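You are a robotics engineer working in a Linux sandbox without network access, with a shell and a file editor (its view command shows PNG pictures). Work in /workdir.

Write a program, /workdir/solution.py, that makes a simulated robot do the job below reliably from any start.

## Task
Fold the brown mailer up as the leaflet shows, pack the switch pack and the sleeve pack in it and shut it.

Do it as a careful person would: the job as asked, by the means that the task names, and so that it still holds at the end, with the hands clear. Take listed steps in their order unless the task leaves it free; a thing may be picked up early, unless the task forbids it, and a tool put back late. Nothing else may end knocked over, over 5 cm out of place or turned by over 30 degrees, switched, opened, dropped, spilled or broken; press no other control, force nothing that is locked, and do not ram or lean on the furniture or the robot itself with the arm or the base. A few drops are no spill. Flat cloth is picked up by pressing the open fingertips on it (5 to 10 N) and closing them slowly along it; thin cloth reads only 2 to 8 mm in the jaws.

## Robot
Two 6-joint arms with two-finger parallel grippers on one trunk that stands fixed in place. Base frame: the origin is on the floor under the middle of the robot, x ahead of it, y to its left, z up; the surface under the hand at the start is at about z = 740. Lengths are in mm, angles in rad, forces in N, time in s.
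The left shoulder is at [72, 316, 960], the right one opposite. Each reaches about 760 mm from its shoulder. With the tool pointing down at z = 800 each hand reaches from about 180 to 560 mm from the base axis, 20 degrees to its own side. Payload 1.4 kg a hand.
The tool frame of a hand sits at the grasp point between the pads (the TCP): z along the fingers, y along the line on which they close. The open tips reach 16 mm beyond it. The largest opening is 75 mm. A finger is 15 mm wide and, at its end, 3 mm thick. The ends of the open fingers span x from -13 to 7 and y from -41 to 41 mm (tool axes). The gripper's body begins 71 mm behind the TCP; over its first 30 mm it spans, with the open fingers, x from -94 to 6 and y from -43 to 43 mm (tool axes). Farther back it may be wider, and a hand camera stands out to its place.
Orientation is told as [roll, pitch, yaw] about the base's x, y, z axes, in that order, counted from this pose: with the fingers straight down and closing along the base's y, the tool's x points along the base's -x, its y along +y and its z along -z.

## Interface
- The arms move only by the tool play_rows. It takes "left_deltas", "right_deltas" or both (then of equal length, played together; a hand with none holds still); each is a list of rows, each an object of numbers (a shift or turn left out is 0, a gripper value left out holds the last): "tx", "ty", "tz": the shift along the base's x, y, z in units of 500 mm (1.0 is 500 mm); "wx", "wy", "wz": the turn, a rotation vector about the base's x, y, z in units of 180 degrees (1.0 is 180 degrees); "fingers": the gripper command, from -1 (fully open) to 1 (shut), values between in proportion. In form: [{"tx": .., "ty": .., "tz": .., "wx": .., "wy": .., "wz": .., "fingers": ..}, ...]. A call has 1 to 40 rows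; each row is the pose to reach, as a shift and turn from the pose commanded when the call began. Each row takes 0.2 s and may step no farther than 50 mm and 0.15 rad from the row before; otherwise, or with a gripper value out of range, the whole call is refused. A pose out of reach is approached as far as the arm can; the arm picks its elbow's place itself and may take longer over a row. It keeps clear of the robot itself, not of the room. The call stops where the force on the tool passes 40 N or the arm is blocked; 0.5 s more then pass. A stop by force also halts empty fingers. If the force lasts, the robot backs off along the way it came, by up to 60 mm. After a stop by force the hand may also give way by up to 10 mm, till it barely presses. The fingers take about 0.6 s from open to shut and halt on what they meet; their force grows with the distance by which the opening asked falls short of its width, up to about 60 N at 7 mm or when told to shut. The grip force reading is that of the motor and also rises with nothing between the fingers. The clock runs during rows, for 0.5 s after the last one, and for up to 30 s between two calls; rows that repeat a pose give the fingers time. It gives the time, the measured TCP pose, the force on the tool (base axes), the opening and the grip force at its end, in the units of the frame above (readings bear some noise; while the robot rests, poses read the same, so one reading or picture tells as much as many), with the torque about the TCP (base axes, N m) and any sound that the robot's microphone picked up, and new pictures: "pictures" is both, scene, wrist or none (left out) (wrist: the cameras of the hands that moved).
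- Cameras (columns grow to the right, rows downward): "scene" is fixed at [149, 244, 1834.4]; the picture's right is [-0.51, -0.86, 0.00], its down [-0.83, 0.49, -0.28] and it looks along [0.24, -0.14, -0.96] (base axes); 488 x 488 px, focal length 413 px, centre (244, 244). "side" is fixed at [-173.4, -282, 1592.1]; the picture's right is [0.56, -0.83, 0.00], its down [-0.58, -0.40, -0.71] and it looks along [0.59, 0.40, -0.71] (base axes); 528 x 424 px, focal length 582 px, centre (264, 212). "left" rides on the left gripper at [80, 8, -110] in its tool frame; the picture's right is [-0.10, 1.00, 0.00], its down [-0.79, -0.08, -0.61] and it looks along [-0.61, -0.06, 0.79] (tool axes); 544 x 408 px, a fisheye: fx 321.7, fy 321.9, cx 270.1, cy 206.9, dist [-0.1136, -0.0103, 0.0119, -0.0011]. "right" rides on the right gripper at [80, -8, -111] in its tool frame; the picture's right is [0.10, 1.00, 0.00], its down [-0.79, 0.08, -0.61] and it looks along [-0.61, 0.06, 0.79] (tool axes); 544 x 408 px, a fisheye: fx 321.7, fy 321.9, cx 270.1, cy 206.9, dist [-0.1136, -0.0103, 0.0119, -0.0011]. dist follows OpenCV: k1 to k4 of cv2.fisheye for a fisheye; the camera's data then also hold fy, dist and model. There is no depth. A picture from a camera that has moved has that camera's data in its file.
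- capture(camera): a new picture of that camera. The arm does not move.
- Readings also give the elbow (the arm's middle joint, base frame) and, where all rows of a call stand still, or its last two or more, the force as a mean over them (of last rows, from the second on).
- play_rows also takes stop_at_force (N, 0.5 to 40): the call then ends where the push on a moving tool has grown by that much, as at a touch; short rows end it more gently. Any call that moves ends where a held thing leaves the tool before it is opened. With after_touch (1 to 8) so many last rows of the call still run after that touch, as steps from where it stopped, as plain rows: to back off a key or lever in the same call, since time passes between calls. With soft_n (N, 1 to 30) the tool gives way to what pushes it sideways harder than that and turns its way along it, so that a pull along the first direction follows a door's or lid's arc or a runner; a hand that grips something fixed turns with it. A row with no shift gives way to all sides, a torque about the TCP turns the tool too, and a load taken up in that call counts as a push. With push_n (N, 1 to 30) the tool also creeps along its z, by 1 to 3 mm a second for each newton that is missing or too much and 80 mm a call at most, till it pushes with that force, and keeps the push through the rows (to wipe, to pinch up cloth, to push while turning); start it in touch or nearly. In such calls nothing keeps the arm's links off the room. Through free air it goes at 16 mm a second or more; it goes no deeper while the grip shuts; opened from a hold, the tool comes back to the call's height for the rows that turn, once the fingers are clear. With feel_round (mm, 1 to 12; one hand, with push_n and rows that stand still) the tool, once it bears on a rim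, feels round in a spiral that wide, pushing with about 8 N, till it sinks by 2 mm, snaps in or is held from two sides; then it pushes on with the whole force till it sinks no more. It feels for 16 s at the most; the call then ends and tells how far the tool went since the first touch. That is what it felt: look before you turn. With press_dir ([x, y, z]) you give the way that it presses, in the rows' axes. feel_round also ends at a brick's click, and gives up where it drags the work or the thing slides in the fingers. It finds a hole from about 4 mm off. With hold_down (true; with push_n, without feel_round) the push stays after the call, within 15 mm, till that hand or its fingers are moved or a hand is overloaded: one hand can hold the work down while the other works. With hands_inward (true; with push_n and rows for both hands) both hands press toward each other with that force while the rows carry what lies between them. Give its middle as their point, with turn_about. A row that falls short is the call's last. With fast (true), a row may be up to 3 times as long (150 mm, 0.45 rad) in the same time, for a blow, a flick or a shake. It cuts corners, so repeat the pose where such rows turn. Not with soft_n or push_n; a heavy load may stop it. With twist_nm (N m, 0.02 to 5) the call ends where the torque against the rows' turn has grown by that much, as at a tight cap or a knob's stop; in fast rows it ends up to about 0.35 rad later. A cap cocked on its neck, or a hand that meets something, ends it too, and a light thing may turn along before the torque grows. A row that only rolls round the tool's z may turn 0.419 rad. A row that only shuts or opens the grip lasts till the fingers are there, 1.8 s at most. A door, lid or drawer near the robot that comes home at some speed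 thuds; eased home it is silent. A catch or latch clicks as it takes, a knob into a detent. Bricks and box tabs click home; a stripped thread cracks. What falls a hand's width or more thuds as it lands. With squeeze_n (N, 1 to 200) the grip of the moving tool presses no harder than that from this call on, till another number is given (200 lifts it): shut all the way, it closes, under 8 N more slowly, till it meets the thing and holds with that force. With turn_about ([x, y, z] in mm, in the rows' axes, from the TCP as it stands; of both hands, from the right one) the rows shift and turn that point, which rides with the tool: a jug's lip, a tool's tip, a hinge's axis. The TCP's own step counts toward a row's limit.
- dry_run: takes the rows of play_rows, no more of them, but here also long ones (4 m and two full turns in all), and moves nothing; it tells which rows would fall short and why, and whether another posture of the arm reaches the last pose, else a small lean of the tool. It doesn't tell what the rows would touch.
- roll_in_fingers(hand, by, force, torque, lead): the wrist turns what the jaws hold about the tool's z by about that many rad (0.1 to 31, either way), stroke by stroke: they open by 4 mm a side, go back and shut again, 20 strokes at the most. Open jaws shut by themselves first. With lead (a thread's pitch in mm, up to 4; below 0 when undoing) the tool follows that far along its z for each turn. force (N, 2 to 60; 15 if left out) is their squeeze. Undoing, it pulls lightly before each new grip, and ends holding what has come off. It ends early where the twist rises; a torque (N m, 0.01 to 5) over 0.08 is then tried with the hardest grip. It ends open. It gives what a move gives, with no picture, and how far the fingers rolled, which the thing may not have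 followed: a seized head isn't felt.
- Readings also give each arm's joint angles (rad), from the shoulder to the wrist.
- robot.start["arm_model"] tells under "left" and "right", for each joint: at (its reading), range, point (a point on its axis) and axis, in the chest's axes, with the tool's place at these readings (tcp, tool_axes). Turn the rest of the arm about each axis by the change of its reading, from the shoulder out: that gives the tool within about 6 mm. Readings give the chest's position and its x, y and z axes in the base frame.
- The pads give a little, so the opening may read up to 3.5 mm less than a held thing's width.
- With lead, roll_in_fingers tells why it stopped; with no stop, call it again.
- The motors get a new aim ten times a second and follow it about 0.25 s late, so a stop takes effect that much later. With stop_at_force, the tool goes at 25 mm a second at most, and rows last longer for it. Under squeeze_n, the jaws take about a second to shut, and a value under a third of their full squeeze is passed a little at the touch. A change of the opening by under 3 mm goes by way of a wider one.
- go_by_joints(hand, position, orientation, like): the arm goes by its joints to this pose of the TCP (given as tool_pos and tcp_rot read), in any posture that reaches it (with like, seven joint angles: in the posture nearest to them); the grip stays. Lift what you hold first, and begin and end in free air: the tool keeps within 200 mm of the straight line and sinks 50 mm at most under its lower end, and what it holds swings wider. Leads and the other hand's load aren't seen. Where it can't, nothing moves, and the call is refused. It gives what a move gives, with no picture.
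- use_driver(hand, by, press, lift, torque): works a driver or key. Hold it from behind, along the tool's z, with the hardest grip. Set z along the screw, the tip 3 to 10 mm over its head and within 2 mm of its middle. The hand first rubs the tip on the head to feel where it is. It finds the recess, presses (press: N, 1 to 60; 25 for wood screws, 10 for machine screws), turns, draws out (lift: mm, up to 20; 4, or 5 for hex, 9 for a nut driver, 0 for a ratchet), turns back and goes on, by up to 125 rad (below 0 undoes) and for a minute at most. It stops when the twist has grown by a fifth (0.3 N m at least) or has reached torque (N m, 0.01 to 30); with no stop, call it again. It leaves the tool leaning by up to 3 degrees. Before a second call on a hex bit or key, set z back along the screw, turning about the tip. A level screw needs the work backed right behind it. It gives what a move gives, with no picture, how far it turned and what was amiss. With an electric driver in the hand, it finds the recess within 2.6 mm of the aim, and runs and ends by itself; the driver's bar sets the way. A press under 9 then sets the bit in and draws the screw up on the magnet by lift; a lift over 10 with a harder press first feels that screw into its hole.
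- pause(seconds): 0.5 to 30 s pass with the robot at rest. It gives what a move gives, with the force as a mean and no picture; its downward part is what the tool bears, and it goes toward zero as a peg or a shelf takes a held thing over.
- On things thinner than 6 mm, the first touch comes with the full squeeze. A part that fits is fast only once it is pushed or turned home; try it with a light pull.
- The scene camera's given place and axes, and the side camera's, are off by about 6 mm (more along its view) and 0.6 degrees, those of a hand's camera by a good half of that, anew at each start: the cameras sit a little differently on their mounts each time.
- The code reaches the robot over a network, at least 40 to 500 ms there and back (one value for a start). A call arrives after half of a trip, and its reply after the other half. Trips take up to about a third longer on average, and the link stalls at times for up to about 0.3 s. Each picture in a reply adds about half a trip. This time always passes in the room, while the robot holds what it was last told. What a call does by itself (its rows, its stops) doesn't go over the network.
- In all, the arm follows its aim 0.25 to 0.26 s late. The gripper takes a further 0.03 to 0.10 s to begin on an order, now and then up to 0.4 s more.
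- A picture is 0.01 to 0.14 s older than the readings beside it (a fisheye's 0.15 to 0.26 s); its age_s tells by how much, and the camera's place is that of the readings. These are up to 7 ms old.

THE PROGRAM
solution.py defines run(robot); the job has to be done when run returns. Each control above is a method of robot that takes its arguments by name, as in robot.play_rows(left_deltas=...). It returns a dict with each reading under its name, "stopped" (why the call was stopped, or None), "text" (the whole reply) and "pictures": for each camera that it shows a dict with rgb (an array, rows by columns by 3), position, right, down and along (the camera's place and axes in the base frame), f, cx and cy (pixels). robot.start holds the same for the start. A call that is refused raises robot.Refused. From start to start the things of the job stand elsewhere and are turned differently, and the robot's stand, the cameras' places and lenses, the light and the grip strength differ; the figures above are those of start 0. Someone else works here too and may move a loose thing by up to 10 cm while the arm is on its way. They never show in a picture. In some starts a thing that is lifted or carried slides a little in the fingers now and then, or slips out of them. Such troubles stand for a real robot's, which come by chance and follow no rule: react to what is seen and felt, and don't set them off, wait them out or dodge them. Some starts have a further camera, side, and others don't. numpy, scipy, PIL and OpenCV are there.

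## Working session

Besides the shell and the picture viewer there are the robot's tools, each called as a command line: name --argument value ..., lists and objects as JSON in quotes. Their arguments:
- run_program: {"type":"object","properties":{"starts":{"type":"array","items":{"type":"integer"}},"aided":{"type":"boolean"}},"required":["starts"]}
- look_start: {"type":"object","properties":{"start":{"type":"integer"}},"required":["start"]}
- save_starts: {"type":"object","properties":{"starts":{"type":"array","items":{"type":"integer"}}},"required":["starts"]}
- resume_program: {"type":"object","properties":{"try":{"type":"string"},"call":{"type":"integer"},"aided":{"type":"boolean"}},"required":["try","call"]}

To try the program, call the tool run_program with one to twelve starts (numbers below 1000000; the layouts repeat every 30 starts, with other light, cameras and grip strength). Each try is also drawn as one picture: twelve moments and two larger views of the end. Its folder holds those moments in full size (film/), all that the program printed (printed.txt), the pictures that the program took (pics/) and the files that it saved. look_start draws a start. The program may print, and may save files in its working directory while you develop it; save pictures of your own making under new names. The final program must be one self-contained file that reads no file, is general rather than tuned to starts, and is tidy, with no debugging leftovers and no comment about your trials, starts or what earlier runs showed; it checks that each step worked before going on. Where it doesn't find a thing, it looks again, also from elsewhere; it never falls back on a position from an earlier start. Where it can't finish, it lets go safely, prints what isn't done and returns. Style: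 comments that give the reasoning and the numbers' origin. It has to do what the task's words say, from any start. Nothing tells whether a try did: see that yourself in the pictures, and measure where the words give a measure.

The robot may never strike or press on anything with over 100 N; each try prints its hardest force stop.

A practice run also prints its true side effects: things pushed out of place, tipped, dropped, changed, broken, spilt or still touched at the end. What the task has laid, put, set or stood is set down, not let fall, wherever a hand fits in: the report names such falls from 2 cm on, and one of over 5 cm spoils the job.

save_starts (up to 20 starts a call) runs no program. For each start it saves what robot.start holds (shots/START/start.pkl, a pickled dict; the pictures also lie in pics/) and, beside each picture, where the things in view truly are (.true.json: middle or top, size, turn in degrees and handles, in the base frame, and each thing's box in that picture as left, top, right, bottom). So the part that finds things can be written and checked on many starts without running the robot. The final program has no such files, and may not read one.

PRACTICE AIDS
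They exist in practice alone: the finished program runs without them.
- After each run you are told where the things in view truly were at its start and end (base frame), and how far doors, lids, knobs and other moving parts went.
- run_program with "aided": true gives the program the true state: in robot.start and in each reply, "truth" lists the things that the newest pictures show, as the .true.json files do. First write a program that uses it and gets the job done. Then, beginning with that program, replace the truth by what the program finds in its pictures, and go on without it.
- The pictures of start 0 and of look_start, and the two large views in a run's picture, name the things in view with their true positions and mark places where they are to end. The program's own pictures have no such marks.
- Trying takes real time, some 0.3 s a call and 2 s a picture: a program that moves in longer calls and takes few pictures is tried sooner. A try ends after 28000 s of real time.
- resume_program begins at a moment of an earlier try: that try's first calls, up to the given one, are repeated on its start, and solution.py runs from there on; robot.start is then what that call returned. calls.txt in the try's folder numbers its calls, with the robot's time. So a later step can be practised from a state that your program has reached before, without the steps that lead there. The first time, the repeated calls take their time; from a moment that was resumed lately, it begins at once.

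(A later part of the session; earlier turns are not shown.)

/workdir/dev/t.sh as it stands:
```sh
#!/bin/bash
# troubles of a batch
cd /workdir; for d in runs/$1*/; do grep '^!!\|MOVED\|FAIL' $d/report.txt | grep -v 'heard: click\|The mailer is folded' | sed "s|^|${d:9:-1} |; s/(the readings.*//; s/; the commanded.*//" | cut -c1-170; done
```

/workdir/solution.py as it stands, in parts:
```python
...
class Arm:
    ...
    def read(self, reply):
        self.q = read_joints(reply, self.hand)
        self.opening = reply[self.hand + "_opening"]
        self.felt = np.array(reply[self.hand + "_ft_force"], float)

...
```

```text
truly, at the start (base frame, mm): brown mailer middle [389.0, 71.0, 742.0], turned -83.0 degrees; switch pack middle [399.0, -279.0, 749.0], turned -32.0 degrees; brown mailer inside top [393.0, 71.0, 743.0], turned -83.0 degrees; sleeve pack middle [617.0, 483.0, 748.0], turned -118.0 degrees; brown mailer left wall top middle [370.0, 227.0, 742.0], turned to -0.0 degrees (shut 90.0, open 0.0); brown mailer left inner wall middle [366.0, 260.0, 742.0], turned to -0.0 degrees (shut 90.0, open 0.0); brown mailer left outer wall middle [374.0, 194.0, 742.0], turned to -0.0 degrees (shut 90.0, open 0.0); brown mailer left front ear middle [290.0, 174.0, 742.0], turned to -0.0 degrees (shut 90.0, open 0.0); brown mailer left back ear middle [460.0, 195.0, 742.0], turned to -0.0 degrees (shut 90.0, open 0.0); brown mailer front wall middle [303.0, 60.0, 742.0], turned to -0.0 degrees (shut 90.0, open 0.0); rusty switch middle [410.0, -600.0, 744.0], turned -85.0 degrees; brown mailer back wall middle [475.0, 81.0, 742.0], turned to -0.0 degrees (shut 90.0, open 0.0); scrap tray middle [505.0, -490.0, 754.0], turned -90.0 degrees; brown mailer left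 lid wing middle [548.0, 196.0, 742.0], turned to -0.0 degrees (shut 90.0, open 0.0); brown mailer lid middle [560.0, 92.0, 742.0], turned to 0.0 degrees (shut 90.0, open 0.0); brown mailer right front ear middle [318.0, -54.0, 742.0], turned to -0.0 degrees (shut 90.0, open 0.0)
truly, at the end (base frame, mm): brown mailer middle [428.0, -8.0, 741.0], turned -97.0 degrees; rusty switch middle [410.0, -600.0, 744.0], turned -85.0 degrees; scrap tray middle [505.0, -490.0, 754.0], turned -90.0 degrees; brown mailer right wall top middle [416.0, -98.0, 803.0], turned to 86.6 degrees (shut 90.0, open 0.0); brown mailer right outer wall middle [416.0, -101.0, 772.0], turned to 89.6 degrees (shut 90.0, open 0.0); brown mailer right inner wall middle [417.0, -94.0, 773.0], turned to 92.7 degrees (shut 90.0, open 0.0); switch lead middle [555.0, -587.0, 742.0]; brown mailer left wall top middle [439.0, 81.0, 803.0], turned to 88.5 degrees (shut 90.0, open 0.0); brown mailer right lid wing middle [418.0, -90.0, 778.0], turned to 89.7 degrees (shut 90.0, open 0.0); brown mailer left outer wall middle [439.0, 85.0, 772.0], turned to 89.5 degrees (shut 90.0, open 0.0); bright switch middle [550.0, -625.0, 744.0], turned -96.0 degrees; brown mailer left inner wall middle [438.0, 78.0, 773.0], turned to 90.8 degrees (shut 90.0, open 0.0); brown mailer lid middle [428.0, -8.0, 800.0], turned to 91.3 degrees (shut 90.0, open 0.0); brown mailer front wall middle [371.0, -1.0, 772.0], turned to 89.1 degrees (shut 90.0, open 0.0); brown mailer tuck flap middle [374.0, -1.0, 771.0], turned to 88.2 degrees (shut 90.0, open 0.0)
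truly, parts that move: brown mailer left wall top turns from 90 (shut) to 0 (open) degrees: -0 at the start, -0.8 to 97.9 on the way, 88.5 at the end; brown mailer left inner wall turns from 90 (shut) to 0 (open) degrees: -0 at the start, -0 to 110.9 on the way, 90.8 at the end; brown mailer left outer wall turns from 90 (shut) to 0 (open) degrees: -0 at the start, -0.2 to 90.4 on the way, 89.5 at the end; brown mailer left front ear turns from 90 (shut) to 0 (open) degrees: -0 at the start, -24.6 to 157.8 on the way, 89.5 at the end; brown mailer left back ear turns from 90 (shut) to 0 (open) degrees: -0 at the start, -21.3 to 145.3 on the way, 89.5 at the end; brown mailer front wall turns from 90 (shut) to 0 (open) degrees: -0 at the start, -0 to 147.9 on the way, 89.1 at the end; brown mailer back wall turns from 90 (shut) to 0 (open) degrees: -0 at the start, -0.1 to 146.1 on the way, 91.1 at the end; brown mailer left lid wing turns from 90 (shut) to 0 (open) degrees: -0 at the start, -33 to 152.6 on the way, 90.9 at the end
The mailer is folded, packed and shut.

start 154: the program ran to its end; ended at 1300 s after 523 calls; force stops 0; side effects: none; picture: runs/103_start154/film.png
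truly, at the start (base frame, mm): brown mailer middle [432.0, 13.0, 742.0], turned -140.0 degrees; switch pack middle [452.0, -385.0, 749.0], turned -118.0 degrees; brown mailer inside top [434.0, 10.0, 743.0], turned -140.0 degrees; sleeve pack middle [316.0, 304.0, 748.0], turned 176.0 degrees; brown mailer right back ear middle [398.0, -127.0, 742.0], turned to -0.0 degrees (shut 90.0, open 0.0); brown mailer right inner wall middle [285.0, -109.0, 742.0], turned to -0.0 degrees (shut 90.0, open 0.0); brown mailer right wall top middle [310.0, -88.0, 742.0], turned to -0.0 degrees (shut 90.0, open 0.0); brown mailer right outer wall middle [336.0, -66.0, 742.0], turned to -0.0 degrees (shut 90.0, open 0.0); brown mailer right lid wing middle [462.0, -187.0, 742.0], turned to -0.0 degrees (shut 90.0, open 0.0); brown mailer right front ear middle [289.0, 5.0, 742.0], turned to -0.0 degrees (shut 90.0, open 0.0); brown mailer back wall middle [487.0, -54.0, 742.0], turned to -0.0 degrees (shut 90.0, open 0.0); brown mailer front wall middle [376.0, 79.0, 742.0], turned to -0.0 degrees (shut 90.0, open 0.0); brown mailer lid middle [542.0, -120.0, 742.0], turned to 0.0 degrees (shut 90.0, open 0.0); brown mailer tuck flap middle [594.0, -183.0, 741.0], turned to 0.0 degrees (shut 90.0, open 0.0); brown mailer left front ear middle [465.0, 152.0, 742.0], turned to -0.0 degrees (shut 90.0, open 0.0); brown mailer left back ear middle [575.0, 20.0, 742.0], turned to -0.0 degrees (shut 90.0, open 0.0)
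truly, at the end (base frame, mm): brown mailer middle [409.0, -15.0, 741.0], turned -94.0 degrees; scrap tray middle [455.0, -640.0, 754.0], turned -90.0 degrees; brown mailer right wall top middle [402.0, -105.0, 803.0], turned to 84.2 degrees (shut 90.0, open 0.0); brown mailer right outer wall middle [402.0, -109.0, 772.0], turned to 89.6 degrees (shut 90.0, open 0.0); brown mailer right inner wall middle [402.0, -101.0, 773.0], turned to 95.1 degrees (shut 90.0, open 0.0); brown mailer right lid wing middle [404.0, -97.0, 778.0], turned to 90.9 degrees (shut 90.0, open 0.0); brown mailer left wall top middle [416.0, 75.0, 803.0], turned to 89.6 degrees (shut 90.0, open 0.0); brown mailer left outer wall middle [416.0, 78.0, 772.0], turned to 89.5 degrees (shut 90.0, open 0.0); brown mailer left inner wall middle [415.0, 71.0, 773.0], turned to 89.7 degrees (shut 90.0, open 0.0); rusty switch middle [360.0, -750.0, 744.0], turned -85.0 degrees; brown mailer front wall middle [352.0, -11.0, 772.0], turned to 89.1 degrees (shut 90.0, open 0.0); brown mailer tuck flap middle [355.0, -11.0, 771.0], turned to 88.2 degrees (shut 90.0, open 0.0); brown mailer lid middle [409.0, -15.0, 800.0], turned to 91.4 degrees (shut 90.0, open 0.0); switch lead middle [505.0, -737.0, 742.0]
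truly, parts that move: brown mailer right back ear turns from 90 (shut) to 0 (open) degrees: -0 at the start, -25.3 to 141.6 on the way, 89.5 at the end; brown mailer right inner wall turns from 90 (shut) to 0 (open) degrees: -0 at the start, -0 to 112.2 on the way, 95.1 at the end; brown mailer right wall top turns from 90 (shut) to 0 (open) degrees: -0 at the start, -0.9 to 98 on the way, 84.2 at the end; brown mailer right outer wall turns from 90 (shut) to 0 (open) degrees: -0 at the start, -8.5 to 90.4 on the way, 89.6 at the end; brown mailer right lid wing turns from 90 (shut) to 0 (open) degrees: -0 at the start, -0 to 152.7 on the way, 90.9 at the end; brown mailer right front ear turns from 90 (shut) to 0 (open) degrees: -0 at the start, -28.4 to 152.1 on the way, 89.5 at the end; brown mailer back wall turns from 90 (shut) to 0 (open) degrees: -0 at the start, -0.2 to 146.8 on the way, 91 at the end; brown mailer front wall turns from 90 (shut) to 0 (open) degrees: -0 at the start, -0 to 147.9 on the way, 89.1 at the end
The mailer is folded, packed and shut.

start 155: the program ran to its end; ended at 1337 s after 588 calls; force stops 0; side effects: none; picture: runs/103_start155/film.png
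truly, at the start (base frame, mm): brown mailer middle [339.0, 155.0, 742.0], turned 155.0 degrees; switch pack middle [345.0, -269.0, 749.0], turned 38.0 degrees; brown mailer inside top [338.0, 152.0, 743.0], turned 155.0 degrees; sleeve pack middle [466.0, 333.0, 748.0], turned -130.0 degrees; brown mailer tuck flap middle [233.0, -76.0, 742.0], turned to 0.0 degrees (shut 90.0, open 0.0); brown mailer lid middle [267.0, -1.0, 742.0], turned to -0.0 degrees (shut 90.0, open 0.0); brown mailer left lid wing middle [362.0, -45.0, 742.0], turned to -0.0 degrees (shut 90.0, open 0.0); brown mailer front wall middle [376.0, 234.0, 742.0], turned to -0.0 degrees (shut 90.0, open 0.0); brown mailer right front ear middle [271.0, 281.0, 742.0], turned to 0.0 degrees (shut 90.0, open 0.0); brown mailer right lid wing middle [172.0, 42.0, 742.0], turned to -0.0 degrees (shut 90.0, open 0.0); brown mailer back wall middle [303.0, 76.0, 742.0], turned to -0.1 degrees (shut 90.0, open 0.0); brown mailer left back ear middle [408.0, 30.0, 742.0], turned to -0.0 degrees (shut 90.0, open 0.0); brown mailer right outer wall middle [227.0, 207.0, 742.0], turned to -0.0 degrees (shut 90.0, open 0.0); brown mailer left front ear middle [480.0, 185.0, 742.0], turned to -0.0 degrees (shut 90.0, open 0.0); brown mailer right wall top middle [196.0, 221.0, 742.0], turned to -0.0 degrees (shut 90.0, open 0.0); brown mailer right back ear middle [199.0, 126.0, 742.0], turned to -0.0 degrees (shut 90.0, open 0.0)
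truly, at the end (base frame, mm): brown mailer middle [441.0, -1.0, 741.0], turned -98.0 degrees; scrap tray middle [405.0, -590.0, 754.0], turned -90.0 degrees; rusty switch middle [310.0, -700.0, 744.0], turned -85.0 degrees; switch lead middle [455.0, -687.0, 742.0]; brown mailer left wall top middle [454.0, 88.0, 803.0], turned to 84.8 degrees (shut 90.0, open 0.0); brown mailer right wall top middle [429.0, -90.0, 803.0], turned to 84.3 degrees (shut 90.0, open 0.0); brown mailer left outer wall middle [455.0, 91.0, 772.0], turned to 89.6 degrees (shut 90.0, open 0.0); brown mailer left inner wall middle [454.0, 84.0, 773.0], turned to 94.5 degrees (shut 90.0, open 0.0); brown mailer right outer wall middle [428.0, -94.0, 772.0], turned to 89.6 degrees (shut 90.0, open 0.0); brown mailer right inner wall middle [429.0, -87.0, 773.0], turned to 95.0 degrees (shut 90.0, open 0.0); brown mailer right lid wing middle [430.0, -83.0, 778.0], turned to 89.7 degrees (shut 90.0, open 0.0); bright switch middle [450.0, -725.0, 744.0], turned -96.0 degrees; brown mailer front wall middle [385.0, 7.0, 772.0], turned to 89.1 degrees (shut 90.0, open 0.0); brown mailer tuck flap middle [388.0, 6.0, 771.0], turned to 88.2 degrees (shut 90.0, open 0.0); brown mailer lid middle [442.0, -1.0, 800.0], turned to 91.3 degrees (shut 90.0, open 0.0)
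truly, parts that move: brown mailer tuck flap turns from 90 (shut) to 0 (open) degrees: 0 at the start, -5 to 116.5 on the way, 88.2 at the end; brown mailer lid turns from 90 (shut) to 0 (open) degrees: -0 at the start, -17 to 91.3 on the way, 91.3 at the end; brown mailer left lid wing turns from 90 (shut) to 0 (open) degrees: -0 at the start, -39.8 to 150.6 on the way, 89.4 at the end; brown mailer front wall turns from 90 (shut) to 0 (open) degrees: -0 at the start, -0 to 147.8 on the way, 89.1 at the end; brown mailer right front ear turns from 90 (shut) to 0 (open) degrees: 0 at the start, -28.7 to 158.8 on the way, 89.5 at the end; brown mailer right lid wing turns from 90 (shut) to 0 (open) degrees: -0 at the start, -0 to 150.5 on the way, 89.7 at the end; brown mailer back wall turns from 90 (shut) to 0 (open) degrees: -0.1 at the start, -0.1 to 147.1 on the way, 91.1 at the end; brown mailer left back ear turns from 90 (shut) to 0 (open) degrees: -0 at the start, -22.7 to 144.1 on the way, 89.5 at the end
The mailer is folded, packed and shut.
```

```bash
cd /workdir; bash dev/t.sh 103 | cut -c1-200 | head -60; ls src; wc -l src/*.py
```

```text
start140 !! locate pick sleeve pack 88
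start140 !! fold the right side wall: the flap does not come up
start145 !!    # 486 stopped in row 13 (left hand): the held thing left the tool
start147 !!    # 81 stopped in row 5 (left hand): the force on the tool passed its limit at 40 N 
start148 !!    # 343 stopped in row 8 (right hand): the held thing left the tool
start148 !! pack the switch pack: stopped in row 8 (right hand): the held thing left the tool
start148 !! locate carrier switch pack 353
start150 !! locate pick switch pack 364
start150 !! PACK SHIFT search switch pack (440,-370) (382,-299) 365
start151 !! PACK SHIFT pick switch pack (545,-310) (584,-320) 355
start151 !! pack the switch pack: the right hand can't take the switch pack as it lies
start151 !! PACK SHIFT pick switch pack (584,-320) (599,-318) 364
a_kin.py
b_model.py
c_world.py
c_x_things.py
d_rig.py
e_bench.py
f_setup.py
g_packs.py
h_fold.py
   171 src/a_kin.py
   111 src/b_model.py
   325 src/c_world.py
   138 src/c_x_things.py
   397 src/d_rig.py
   297 src/e_bench.py
   104 src/f_setup.py
   224 src/g_packs.py
   509 src/h_fold.py
  2276 total
```

```bash
cd /workdir; cat src/*.py > solution.py; cp solution.py dev/final_c.py; python3 -c "import ast;ast.parse(open('solution.py').read())"; grep -n -i -E "truth|open\(|imwrite|pickle|debug|trial|start [0-9]|earlier run" solution.py | head -20; python3 -m pyflakes solution.py 2>/dev/null | head
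```

```text
(no output)
```

run_program --starts '[156,157,158,159,160,161,162,163,164,165,166,167]'

```text
start 156: the program ran to its end; ended at 1587 s after 552 calls; force stops 0; side effects: none; picture: runs/104_start156/film.png
truly, at the start (base frame, mm): brown mailer middle [483.0, 35.0, 742.0], turned -38.0 degrees; switch pack middle [423.0, -254.0, 749.0], turned 81.0 degrees; brown mailer inside top [486.0, 38.0, 743.0], turned -38.0 degrees; sleeve pack middle [446.0, 407.0, 748.0], turned -13.0 degrees; brown mailer left inner wall middle [333.0, 153.0, 742.0], turned to -0.0 degrees (shut 90.0, open 0.0); brown mailer front wall middle [430.0, -34.0, 742.0], turned to -0.0 degrees (shut 90.0, open 0.0); brown mailer left wall top middle [359.0, 132.0, 742.0], turned to -0.0 degrees (shut 90.0, open 0.0); brown mailer left front ear middle [340.0, 38.0, 742.0], turned to -0.0 degrees (shut 90.0, open 0.0); brown mailer left outer wall middle [386.0, 111.0, 742.0], turned to -0.0 degrees (shut 90.0, open 0.0); brown mailer left back ear middle [446.0, 173.0, 742.0], turned to -0.0 degrees (shut 90.0, open 0.0); brown mailer right front ear middle [521.0, -104.0, 742.0], turned to -0.0 degrees (shut 90.0, open 0.0); brown mailer left lid wing middle [508.0, 235.0, 742.0], turned to -0.0 degrees (shut 90.0, open 0.0); brown mailer right outer wall middle [581.0, -42.0, 742.0], turned to -0.0 degrees (shut 90.0, open 0.0); brown mailer back wall middle [537.0, 103.0, 742.0], turned to -0.0 degrees (shut 90.0, open 0.0); brown mailer right wall top middle [607.0, -63.0, 742.0], turned to -0.0 degrees (shut 90.0, open 0.0); brown mailer lid middle [590.0, 170.0, 742.0], turned to 0.0 degrees (shut 90.0, open 0.0)
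truly, at the end (base frame, mm): brown mailer middle [431.0, 2.0, 741.0], turned -94.0 degrees; switch pack middle [429.0, 2.0, 752.0], turned -93.0 degrees; brown mailer inside top [435.0, 2.0, 743.0], turned -94.0 degrees; sleeve pack middle [429.0, 0.0, 769.0], turned -94.0 degrees; scrap tray middle [455.0, -590.0, 754.0], turned -90.0 degrees; rusty switch middle [360.0, -700.0, 744.0], turned -85.0 degrees; brown mailer left wall top middle [437.0, 92.0, 803.0], turned to 86.3 degrees (shut 90.0, open 0.0); brown mailer left front ear middle [405.0, 94.0, 771.0], turned to 89.5 degrees (shut 90.0, open 0.0); brown mailer right wall top middle [425.0, -88.0, 803.0], turned to 84.3 degrees (shut 90.0, open 0.0); brown mailer right front ear middle [393.0, -86.0, 771.0], turned to 89.5 degrees (shut 90.0, open 0.0); brown mailer left outer wall middle [437.0, 95.0, 772.0], turned to 89.6 degrees (shut 90.0, open 0.0); brown mailer right outer wall middle [425.0, -91.0, 772.0], turned to 89.6 degrees (shut 90.0, open 0.0); brown mailer left inner wall middle [436.0, 88.0, 773.0], turned to 93.0 degrees (shut 90.0, open 0.0); brown mailer left lid wing middle [437.0, 83.0, 778.0], turned to 92.0 degrees (shut 90.0, open 0.0); brown mailer right inner wall middle [425.0, -84.0, 773.0], turned to 95.0 degrees (shut 90.0, open 0.0); brown mailer right lid wing middle [426.0, -79.0, 778.0], turned to 91.6 degrees (shut 90.0, open 0.0)
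truly, parts that move: brown mailer left inner wall turns from 90 (shut) to 0 (open) degrees: -0 at the start, -0.7 to 112.4 on the way, 93 at the end; brown mailer front wall turns from 90 (shut) to 0 (open) degrees: -0 at the start, -0 to 148 on the way, 88.9 at the end; brown mailer left wall top turns from 90 (shut) to 0 (open) degrees: -0 at the start, -0.8 to 98 on the way, 86.3 at the end; brown mailer left front ear turns from 90 (shut) to 0 (open) degrees: -0 at the start, -24.9 to 151.5 on the way, 89.5 at the end; brown mailer left outer wall turns from 90 (shut) to 0 (open) degrees: -0 at the start, -0.2 to 90.4 on the way, 89.6 at the end; brown mailer left back ear turns from 90 (shut) to 0 (open) degrees: -0 at the start, -23.3 to 145.8 on the way, 89.5 at the end; brown mailer right front ear turns from 90 (shut) to 0 (open) degrees: -0 at the start, -28.9 to 151.6 on the way, 89.5 at the end; brown mailer left lid wing turns from 90 (shut) to 0 (open) degrees: -0 at the start, -35.5 to 154 on the way, 92 at the end
fold the right side wall: the flap does not come up
fold the right side wall: the flap does not come up
The mailer is folded, packed and shut.

start 157: the program ran to its end; ended at 1163 s after 479 calls; force stops 0; side effects: none; picture: runs/104_start157/film.png
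truly, at the start (base frame, mm): brown mailer middle [353.0, -45.0, 742.0], turned -119.0 degrees; switch pack middle [373.0, -377.0, 749.0], turned -31.0 degrees; brown mailer inside top [357.0, -47.0, 743.0], turned -119.0 degrees; sleeve pack middle [332.0, 332.0, 748.0], turned -18.0 degrees; brown mailer right back ear middle [373.0, -187.0, 742.0], turned to -0.0 degrees (shut 90.0, open 0.0); brown mailer right outer wall middle [294.0, -154.0, 742.0], turned to -0.0 degrees (shut 90.0, open 0.0); brown mailer right wall top middle [278.0, -184.0, 742.0], turned to -0.0 degrees (shut 90.0, open 0.0); brown mailer right inner wall middle [262.0, -213.0, 742.0], turned to -0.0 degrees (shut 90.0, open 0.0); brown mailer right lid wing middle [455.0, -220.0, 742.0], turned to -0.0 degrees (shut 90.0, open 0.0); brown mailer back wall middle [430.0, -87.0, 742.0], turned to -0.0 degrees (shut 90.0, open 0.0); brown mailer right front ear middle [223.0, -105.0, 742.0], turned to -0.0 degrees (shut 90.0, open 0.0); brown mailer front wall middle [277.0, -4.0, 742.0], turned to -0.0 degrees (shut 90.0, open 0.0); brown mailer left front ear middle [333.0, 97.0, 742.0], turned to -0.0 degrees (shut 90.0, open 0.0); brown mailer lid middle [505.0, -128.0, 742.0], turned to 0.0 degrees (shut 90.0, open 0.0); brown mailer left outer wall middle [413.0, 64.0, 742.0], turned to -0.0 degrees (shut 90.0, open 0.0); brown mailer left wall top middle [429.0, 93.0, 742.0], turned to -0.0 degrees (shut 90.0, open 0.0)
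truly, at the end (base frame, mm): brown mailer middle [410.0, 3.0, 741.0], turned -92.0 degrees; switch pack middle [408.0, 5.0, 752.0], turned 87.0 degrees; brown mailer inside top [414.0, 3.0, 743.0], turned -92.0 degrees; sleeve pack middle [407.0, 3.0, 769.0], turned -93.0 degrees; scrap tray middle [405.0, -540.0, 754.0], turned -90.0 degrees; rusty switch middle [310.0, -650.0, 744.0], turned -85.0 degrees; switch lead middle [455.0, -637.0, 742.0]; bright switch middle [450.0, -675.0, 744.0], turned -96.0 degrees; brown mailer left wall top middle [413.0, 93.0, 803.0], turned to 89.8 degrees (shut 90.0, open 0.0); brown mailer left front ear middle [381.0, 94.0, 771.0], turned to 89.5 degrees (shut 90.0, open 0.0); brown mailer right wall top middle [407.0, -87.0, 803.0], turned to 86.6 degrees (shut 90.0, open 0.0); brown mailer right front ear middle [375.0, -86.0, 771.0], turned to 89.5 degrees (shut 90.0, open 0.0); brown mailer left outer wall middle [414.0, 97.0, 772.0], turned to 89.5 degrees (shut 90.0, open 0.0); brown mailer right outer wall middle [407.0, -90.0, 772.0], turned to 89.6 degrees (shut 90.0, open 0.0); brown mailer left inner wall middle [413.0, 89.0, 773.0], turned to 89.6 degrees (shut 90.0, open 0.0); brown mailer left lid wing middle [414.0, 85.0, 778.0], turned to 89.6 degrees (shut 90.0, open 0.0)
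truly, parts that move: brown mailer right back ear turns from 90 (shut) to 0 (open) degrees: -0 at the start, -27.3 to 148.1 on the way, 89.5 at the end; brown mailer right outer wall turns from 90 (shut) to 0 (open) degrees: -0 at the start, -8.6 to 90.4 on the way, 89.6 at the end; brown mailer right wall top turns from 90 (shut) to 0 (open) degrees: -0 at the start, -1.1 to 98.5 on the way, 86.6 at the end; brown mailer right inner wall turns from 90 (shut) to 0 (open) degrees: -0 at the start, -1.6 to 110.6 on the way, 92.7 at the end; brown mailer right lid wing turns from 90 (shut) to 0 (open) degrees: -0 at the start, -0 to 156.4 on the way, 92.5 at the end; brown mailer back wall turns from 90 (shut) to 0 (open) degrees: -0 at the start, -0.1 to 147.4 on the way, 90.9 at the end; brown mailer right front ear turns from 90 (shut) to 0 (open) degrees: -0 at the start, -29.7 to 153.5 on the way, 89.5 at the end; brown mailer front wall turns from 90 (shut) to 0 (open) degrees: -0 at the start, -0.1 to 148.1 on the way, 89.1 at the end
The mailer is folded, packed and shut.

start 158: the program ran to its end; ended at 1146 s after 460 calls; force stops 1, the hardest at 40 N; side effects: none; picture: runs/104_start158/film.png
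truly, at the start (base frame, mm): brown mailer middle [454.0, -96.0, 742.0], turned -45.0 degrees; switch pack middle [377.0, -462.0, 749.0], turned 162.0 degrees; brown mailer inside top [457.0, -93.0, 743.0], turned -45.0 degrees; sleeve pack middle [627.0, 268.0, 748.0], turned 15.0 degrees; brown mailer front wall middle [392.0, -157.0, 742.0], turned to -0.0 degrees (shut 90.0, open 0.0); brown mailer left front ear middle [312.0, -75.0, 742.0], turned to -0.0 degrees (shut 90.0, open 0.0); brown mailer right front ear middle [474.0, -238.0, 742.0], turned to -0.0 degrees (shut 90.0, open 0.0); brown mailer left outer wall middle [366.0, -8.0, 742.0], turned to -0.0 degrees (shut 90.0, open 0.0); brown mailer right outer wall middle [541.0, -184.0, 742.0], turned to -0.0 degrees (shut 90.0, open 0.0); brown mailer left wall top middle [342.0, 16.0, 742.0], turned to -0.0 degrees (shut 90.0, open 0.0); brown mailer right wall top middle [565.0, -208.0, 742.0], turned to -0.0 degrees (shut 90.0, open 0.0); brown mailer left inner wall middle [319.0, 39.0, 742.0], turned to -0.0 degrees (shut 90.0, open 0.0); brown mailer back wall middle [516.0, -35.0, 742.0], turned to -0.0 degrees (shut 90.0, open 0.0); brown mailer right inner wall middle [589.0, -232.0, 742.0], turned to -0.0 degrees (shut 90.0, open 0.0); brown mailer left back ear middle [433.0, 46.0, 742.0], turned to -0.0 degrees (shut 90.0, open 0.0); brown mailer right back ear middle [596.0, -117.0, 742.0], turned to -0.0 degrees (shut 90.0, open 0.0)
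truly, at the end (base frame, mm): brown mailer middle [410.0, -3.0, 741.0], turned -91.0 degrees; switch pack middle [410.0, 1.0, 752.0], turned -92.0 degrees; brown mailer inside top [414.0, -3.0, 743.0], turned -91.0 degrees; sleeve pack middle [408.0, -5.0, 769.0], turned -92.0 degrees; brown mailer right wall top middle [408.0, -93.0, 803.0], turned to 79.7 degrees (shut 90.0, open 0.0); brown mailer left wall top middle [413.0, 88.0, 803.0], turned to 87.8 degrees (shut 90.0, open 0.0); brown mailer left front ear middle [381.0, 88.0, 771.0], turned to 89.5 degrees (shut 90.0, open 0.0); scrap tray middle [505.0, -640.0, 754.0], turned -90.0 degrees; brown mailer right front ear middle [376.0, -92.0, 771.0], turned to 89.5 degrees (shut 90.0, open 0.0); brown mailer right outer wall middle [408.0, -96.0, 772.0], turned to 89.6 degrees (shut 90.0, open 0.0); brown mailer left outer wall middle [413.0, 91.0, 772.0], turned to 89.5 degrees (shut 90.0, open 0.0); brown mailer right inner wall middle [408.0, -89.0, 774.0], turned to 99.5 degrees (shut 90.0, open 0.0); brown mailer left inner wall middle [413.0, 84.0, 773.0], turned to 91.5 degrees (shut 90.0, open 0.0); brown mailer right lid wing middle [409.0, -84.0, 778.0], turned to 90.6 degrees (shut 90.0, open 0.0); brown mailer left lid wing middle [413.0, 79.0, 778.0], turned to 91.1 degrees (shut 90.0, open 0.0); brown mailer right back ear middle [439.0, -93.0, 770.0], turned to 89.5 degrees (shut 90.0, open 0.0)
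truly, parts that move: brown mailer front wall turns from 90 (shut) to 0 (open) degrees: -0 at the start, -0 to 148 on the way, 89.1 at the end; brown mailer left front ear turns from 90 (shut) to 0 (open) degrees: -0 at the start, -24.5 to 155.4 on the way, 89.5 at the end; brown mailer right front ear turns from 90 (shut) to 0 (open) degrees: -0 at the start, -28.8 to 153.7 on the way, 89.5 at the end; brown mailer left outer wall turns from 90 (shut) to 0 (open) degrees: -0 at the start, -0.1 to 90.4 on the way, 89.5 at the end; brown mailer right outer wall turns from 90 (shut) to 0 (open) degrees: -0 at the start, -8.1 to 90.3 on the way, 89.6 at the end; brown mailer left wall top turns from 90 (shut) to 0 (open) degrees: -0 at the start, -0.9 to 98.2 on the way, 87.8 at the end; brown mailer right wall top turns from 90 (shut) to 0 (open) degrees: -0 at the start, -0.8 to 98.3 on the way, 79.7 at the end; brown mailer left inner wall turns from 90 (shut) to 0 (open) degrees: -0 at the start, -0 to 111.1 on the way, 91.5 at the end
The mailer is folded, packed and shut.

start 159: the program ran to its end; ended at 1156 s after 469 calls; force stops 0; side effects: none; picture: runs/104_start159/film.png
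truly, at the start (base frame, mm): brown mailer middle [428.0, -3.0, 742.0], turned -19.0 degrees; switch pack middle [414.0, -225.0, 749.0], turned 155.0 degrees; brown mailer inside top [430.0, 0.0, 743.0], turned -19.0 degrees; sleeve pack middle [356.0, 388.0, 748.0], turned -178.0 degrees; brown mailer left back ear middle [348.0, 115.0, 742.0], turned to -0.0 degrees (shut 90.0, open 0.0); brown mailer left lid wing middle [387.0, 194.0, 742.0], turned to -0.0 degrees (shut 90.0, open 0.0); brown mailer left wall top middle [279.0, 49.0, 742.0], turned to -0.0 degrees (shut 90.0, open 0.0); brown mailer left inner wall middle [248.0, 60.0, 742.0], turned to -0.0 degrees (shut 90.0, open 0.0); brown mailer left outer wall middle [311.0, 37.0, 742.0], turned to -0.0 degrees (shut 90.0, open 0.0); brown mailer left front ear middle [291.0, -46.0, 742.0], turned to -0.0 degrees (shut 90.0, open 0.0); brown mailer front wall middle [400.0, -85.0, 742.0], turned to -0.0 degrees (shut 90.0, open 0.0); brown mailer back wall middle [457.0, 79.0, 742.0], turned to -0.0 degrees (shut 90.0, open 0.0); brown mailer lid middle [485.0, 159.0, 742.0], turned to 0.0 degrees (shut 90.0, open 0.0); brown mailer right front ear middle [508.0, -122.0, 742.0], turned to -0.0 degrees (shut 90.0, open 0.0); brown mailer tuck flap middle [512.0, 237.0, 741.0], turned to 0.0 degrees (shut 90.0, open 0.0); brown mailer right outer wall middle [545.0, -44.0, 742.0], turned to -0.0 degrees (shut 90.0, open 0.0)
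truly, at the end (base frame, mm): brown mailer middle [410.0, 15.0, 741.0], turned -91.0 degrees; switch pack middle [409.0, 16.0, 752.0], turned -90.0 degrees; brown mailer inside top [414.0, 15.0, 743.0], turned -91.0 degrees; sleeve pack middle [409.0, 15.0, 769.0], turned 89.0 degrees; scrap tray middle [455.0, -540.0, 754.0], turned -90.0 degrees; rusty switch middle [360.0, -650.0, 744.0], turned -85.0 degrees; brown mailer left wall top middle [411.0, 105.0, 802.0], turned to 90.9 degrees (shut 90.0, open 0.0); brown mailer left front ear middle [379.0, 106.0, 771.0], turned to 89.5 degrees (shut 90.0, open 0.0); brown mailer left outer wall middle [411.0, 109.0, 772.0], turned to 89.5 degrees (shut 90.0, open 0.0); switch lead middle [505.0, -637.0, 742.0]; brown mailer right wall top middle [409.0, -75.0, 803.0], turned to 81.4 degrees (shut 90.0, open 0.0); brown mailer left inner wall middle [411.0, 101.0, 772.0], turned to 88.4 degrees (shut 90.0, open 0.0); brown mailer right front ear middle [377.0, -75.0, 771.0], turned to 89.5 degrees (shut 90.0, open 0.0); brown mailer left lid wing middle [411.0, 96.0, 778.0], turned to 92.1 degrees (shut 90.0, open 0.0); brown mailer right outer wall middle [409.0, -78.0, 772.0], turned to 89.6 degrees (shut 90.0, open 0.0); brown mailer left back ear middle [442.0, 105.0, 770.0], turned to 89.5 degrees (shut 90.0, open 0.0)
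truly, parts that move: brown mailer left back ear turns from 90 (shut) to 0 (open) degrees: -0 at the start, -20.1 to 146.8 on the way, 89.5 at the end; brown mailer left lid wing turns from 90 (shut) to 0 (open) degrees: -0 at the start, -33.2 to 154.5 on the way, 92.1 at the end; brown mailer left wall top turns from 90 (shut) to 0 (open) degrees: -0 at the start, -0.9 to 97.5 on the way, 90.9 at the end; brown mailer left inner wall turns from 90 (shut) to 0 (open) degrees: -0 at the start, -0 to 110.1 on the way, 88.4 at the end; brown mailer left outer wall turns from 90 (shut) to 0 (open) degrees: -0 at the start, -1 to 90.2 on the way, 89.5 at the end; brown mailer left front ear turns from 90 (shut) to 0 (open) degrees: -0 at the start, -24.7 to 155.4 on the way, 89.5 at the end; brown mailer front wall turns from 90 (shut) to 0 (open) degrees: -0 at the start, -0 to 148 on the way, 88.9 at the end; brown mailer back wall turns from 90 (shut) to 0 (open) degrees: -0 at the start, -0.1 to 146.5 on the way, 91.2 at the end
The mailer is folded, packed and shut.

start 160: the program ran to its end; ended at 1174 s after 484 calls; force stops 0; side effects: none; picture: runs/104_start160/film.png
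truly, at the start (base frame, mm): brown mailer middle [368.0, 95.0, 742.0], turned -111.0 degrees; switch pack middle [349.0, -347.0, 749.0], turned 149.0 degrees; brown mailer inside top [372.0, 94.0, 743.0], turned -111.0 degrees; sleeve pack middle [510.0, 352.0, 748.0], turned -170.0 degrees; brown mailer right inner wall middle [298.0, -83.0, 742.0], turned to -0.0 degrees (shut 90.0, open 0.0); brown mailer right wall top middle [310.0, -52.0, 742.0], turned to -0.0 degrees (shut 90.0, open 0.0); brown mailer right outer wall middle [323.0, -20.0, 742.0], turned to -0.0 degrees (shut 90.0, open 0.0); brown mailer right front ear middle [246.0, 20.0, 742.0], turned to -0.0 degrees (shut 90.0, open 0.0); brown mailer right back ear middle [406.0, -43.0, 742.0], turned to -0.0 degrees (shut 90.0, open 0.0); brown mailer front wall middle [287.0, 127.0, 742.0], turned to -0.0 degrees (shut 90.0, open 0.0); brown mailer back wall middle [449.0, 64.0, 742.0], turned to -0.0 degrees (shut 90.0, open 0.0); brown mailer right lid wing middle [491.0, -65.0, 742.0], turned to -0.0 degrees (shut 90.0, open 0.0); brown mailer left front ear middle [330.0, 234.0, 742.0], turned to -0.0 degrees (shut 90.0, open 0.0); brown mailer lid middle [528.0, 32.0, 742.0], turned to 0.0 degrees (shut 90.0, open 0.0); brown mailer left inner wall middle [438.0, 273.0, 742.0], turned to -0.0 degrees (shut 90.0, open 0.0); brown mailer left outer wall middle [413.0, 211.0, 742.0], turned to -0.0 degrees (shut 90.0, open 0.0)
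truly, at the end (base frame, mm): brown mailer middle [420.0, 8.0, 741.0], turned -95.0 degrees; switch pack middle [419.0, 7.0, 752.0], turned -94.0 degrees; brown mailer inside top [424.0, 8.0, 743.0], turned -95.0 degrees; sleeve pack middle [419.0, 5.0, 769.0], turned 85.0 degrees; scrap tray middle [455.0, -590.0, 754.0], turned -90.0 degrees; rusty switch middle [360.0, -700.0, 744.0], turned -85.0 degrees; brown mailer left front ear middle [394.0, 101.0, 773.0], turned to 89.5 degrees (shut 90.0, open 0.0); brown mailer left wall top middle [428.0, 98.0, 803.0], turned to 86.7 degrees (shut 90.0, open 0.0); brown mailer right wall top middle [413.0, -82.0, 803.0], turned to 86.9 degrees (shut 90.0, open 0.0); brown mailer left outer wall middle [428.0, 101.0, 772.0], turned to 89.5 degrees (shut 90.0, open 0.0); brown mailer right front ear middle [379.0, -79.0, 773.0], turned to 89.5 degrees (shut 90.0, open 0.0); brown mailer left inner wall middle [428.0, 94.0, 773.0], turned to 92.6 degrees (shut 90.0, open 0.0); brown mailer left lid wing middle [428.0, 90.0, 778.0], turned to 89.9 degrees (shut 90.0, open 0.0); brown mailer right outer wall middle [413.0, -85.0, 772.0], turned to 89.5 degrees (shut 90.0, open 0.0); brown mailer right inner wall middle [413.0, -78.0, 773.0], turned to 92.4 degrees (shut 90.0, open 0.0); brown mailer right lid wing middle [414.0, -74.0, 778.0], turned to 90.6 degrees (shut 90.0, open 0.0)
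truly, parts that move: brown mailer right inner wall turns from 90 (shut) to 0 (open) degrees: -0 at the start, -1.5 to 110.7 on the way, 92.4 at the end; brown mailer right wall top turns from 90 (shut) to 0 (open) degrees: -0 at the start, -1 to 98.4 on the way, 86.9 at the end; brown mailer right outer wall turns from 90 (shut) to 0 (open) degrees: -0 at the start, -8.1 to 90.2 on the way, 89.5 at the end; brown mailer right front ear turns from 90 (shut) to 0 (open) degrees: -0 at the start, -29 to 155.7 on the way, 89.5 at the end; brown mailer right back ear turns from 90 (shut) to 0 (open) degrees: -0 at the start, -27.7 to 149.5 on the way, 89.5 at the end; brown mailer front wall turns from 90 (shut) to 0 (open) degrees: -0 at the start, -0 to 148 on the way, 84.9 at the end; brown mailer back wall turns from 90 (shut) to 0 (open) degrees: -0 at the start, -0.1 to 147.5 on the way, 91 at the end; brown mailer right lid wing turns from 90 (shut) to 0 (open) degrees: -0 at the start, -0 to 152.1 on the way, 90.6 at the end
The mailer is folded, packed and shut.

start 161: the program ran to its end; ended at 1155 s after 480 calls; force stops 0; side effects: none; picture: runs/104_start161/film.png
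truly, at the start (base frame, mm): brown mailer middle [424.0, -9.0, 742.0], turned -51.0 degrees; switch pack middle [539.0, -273.0, 749.0], turned -59.0 degrees; brown mailer inside top [427.0, -6.0, 743.0], turned -51.0 degrees; sleeve pack middle [487.0, 331.0, 748.0], turned -177.0 degrees; scrap tray middle [455.0, -540.0, 754.0], turned -90.0 degrees; rusty switch middle [360.0, -650.0, 744.0], turned -85.0 degrees; switch lead middle [505.0, -637.0, 742.0]; bright switch middle [500.0, -675.0, 744.0], turned -96.0 degrees; brown mailer right front ear middle [429.0, -152.0, 742.0], turned to -0.0 degrees (shut 90.0, open 0.0); brown mailer left inner wall middle [304.0, 140.0, 742.0], turned to -0.0 degrees (shut 90.0, open 0.0); brown mailer left wall top middle [325.0, 114.0, 742.0], turned to -0.0 degrees (shut 90.0, open 0.0); brown mailer left back ear middle [419.0, 134.0, 742.0], turned to -0.0 degrees (shut 90.0, open 0.0); brown mailer left lid wing middle [493.0, 181.0, 742.0], turned to -0.0 degrees (shut 90.0, open 0.0)
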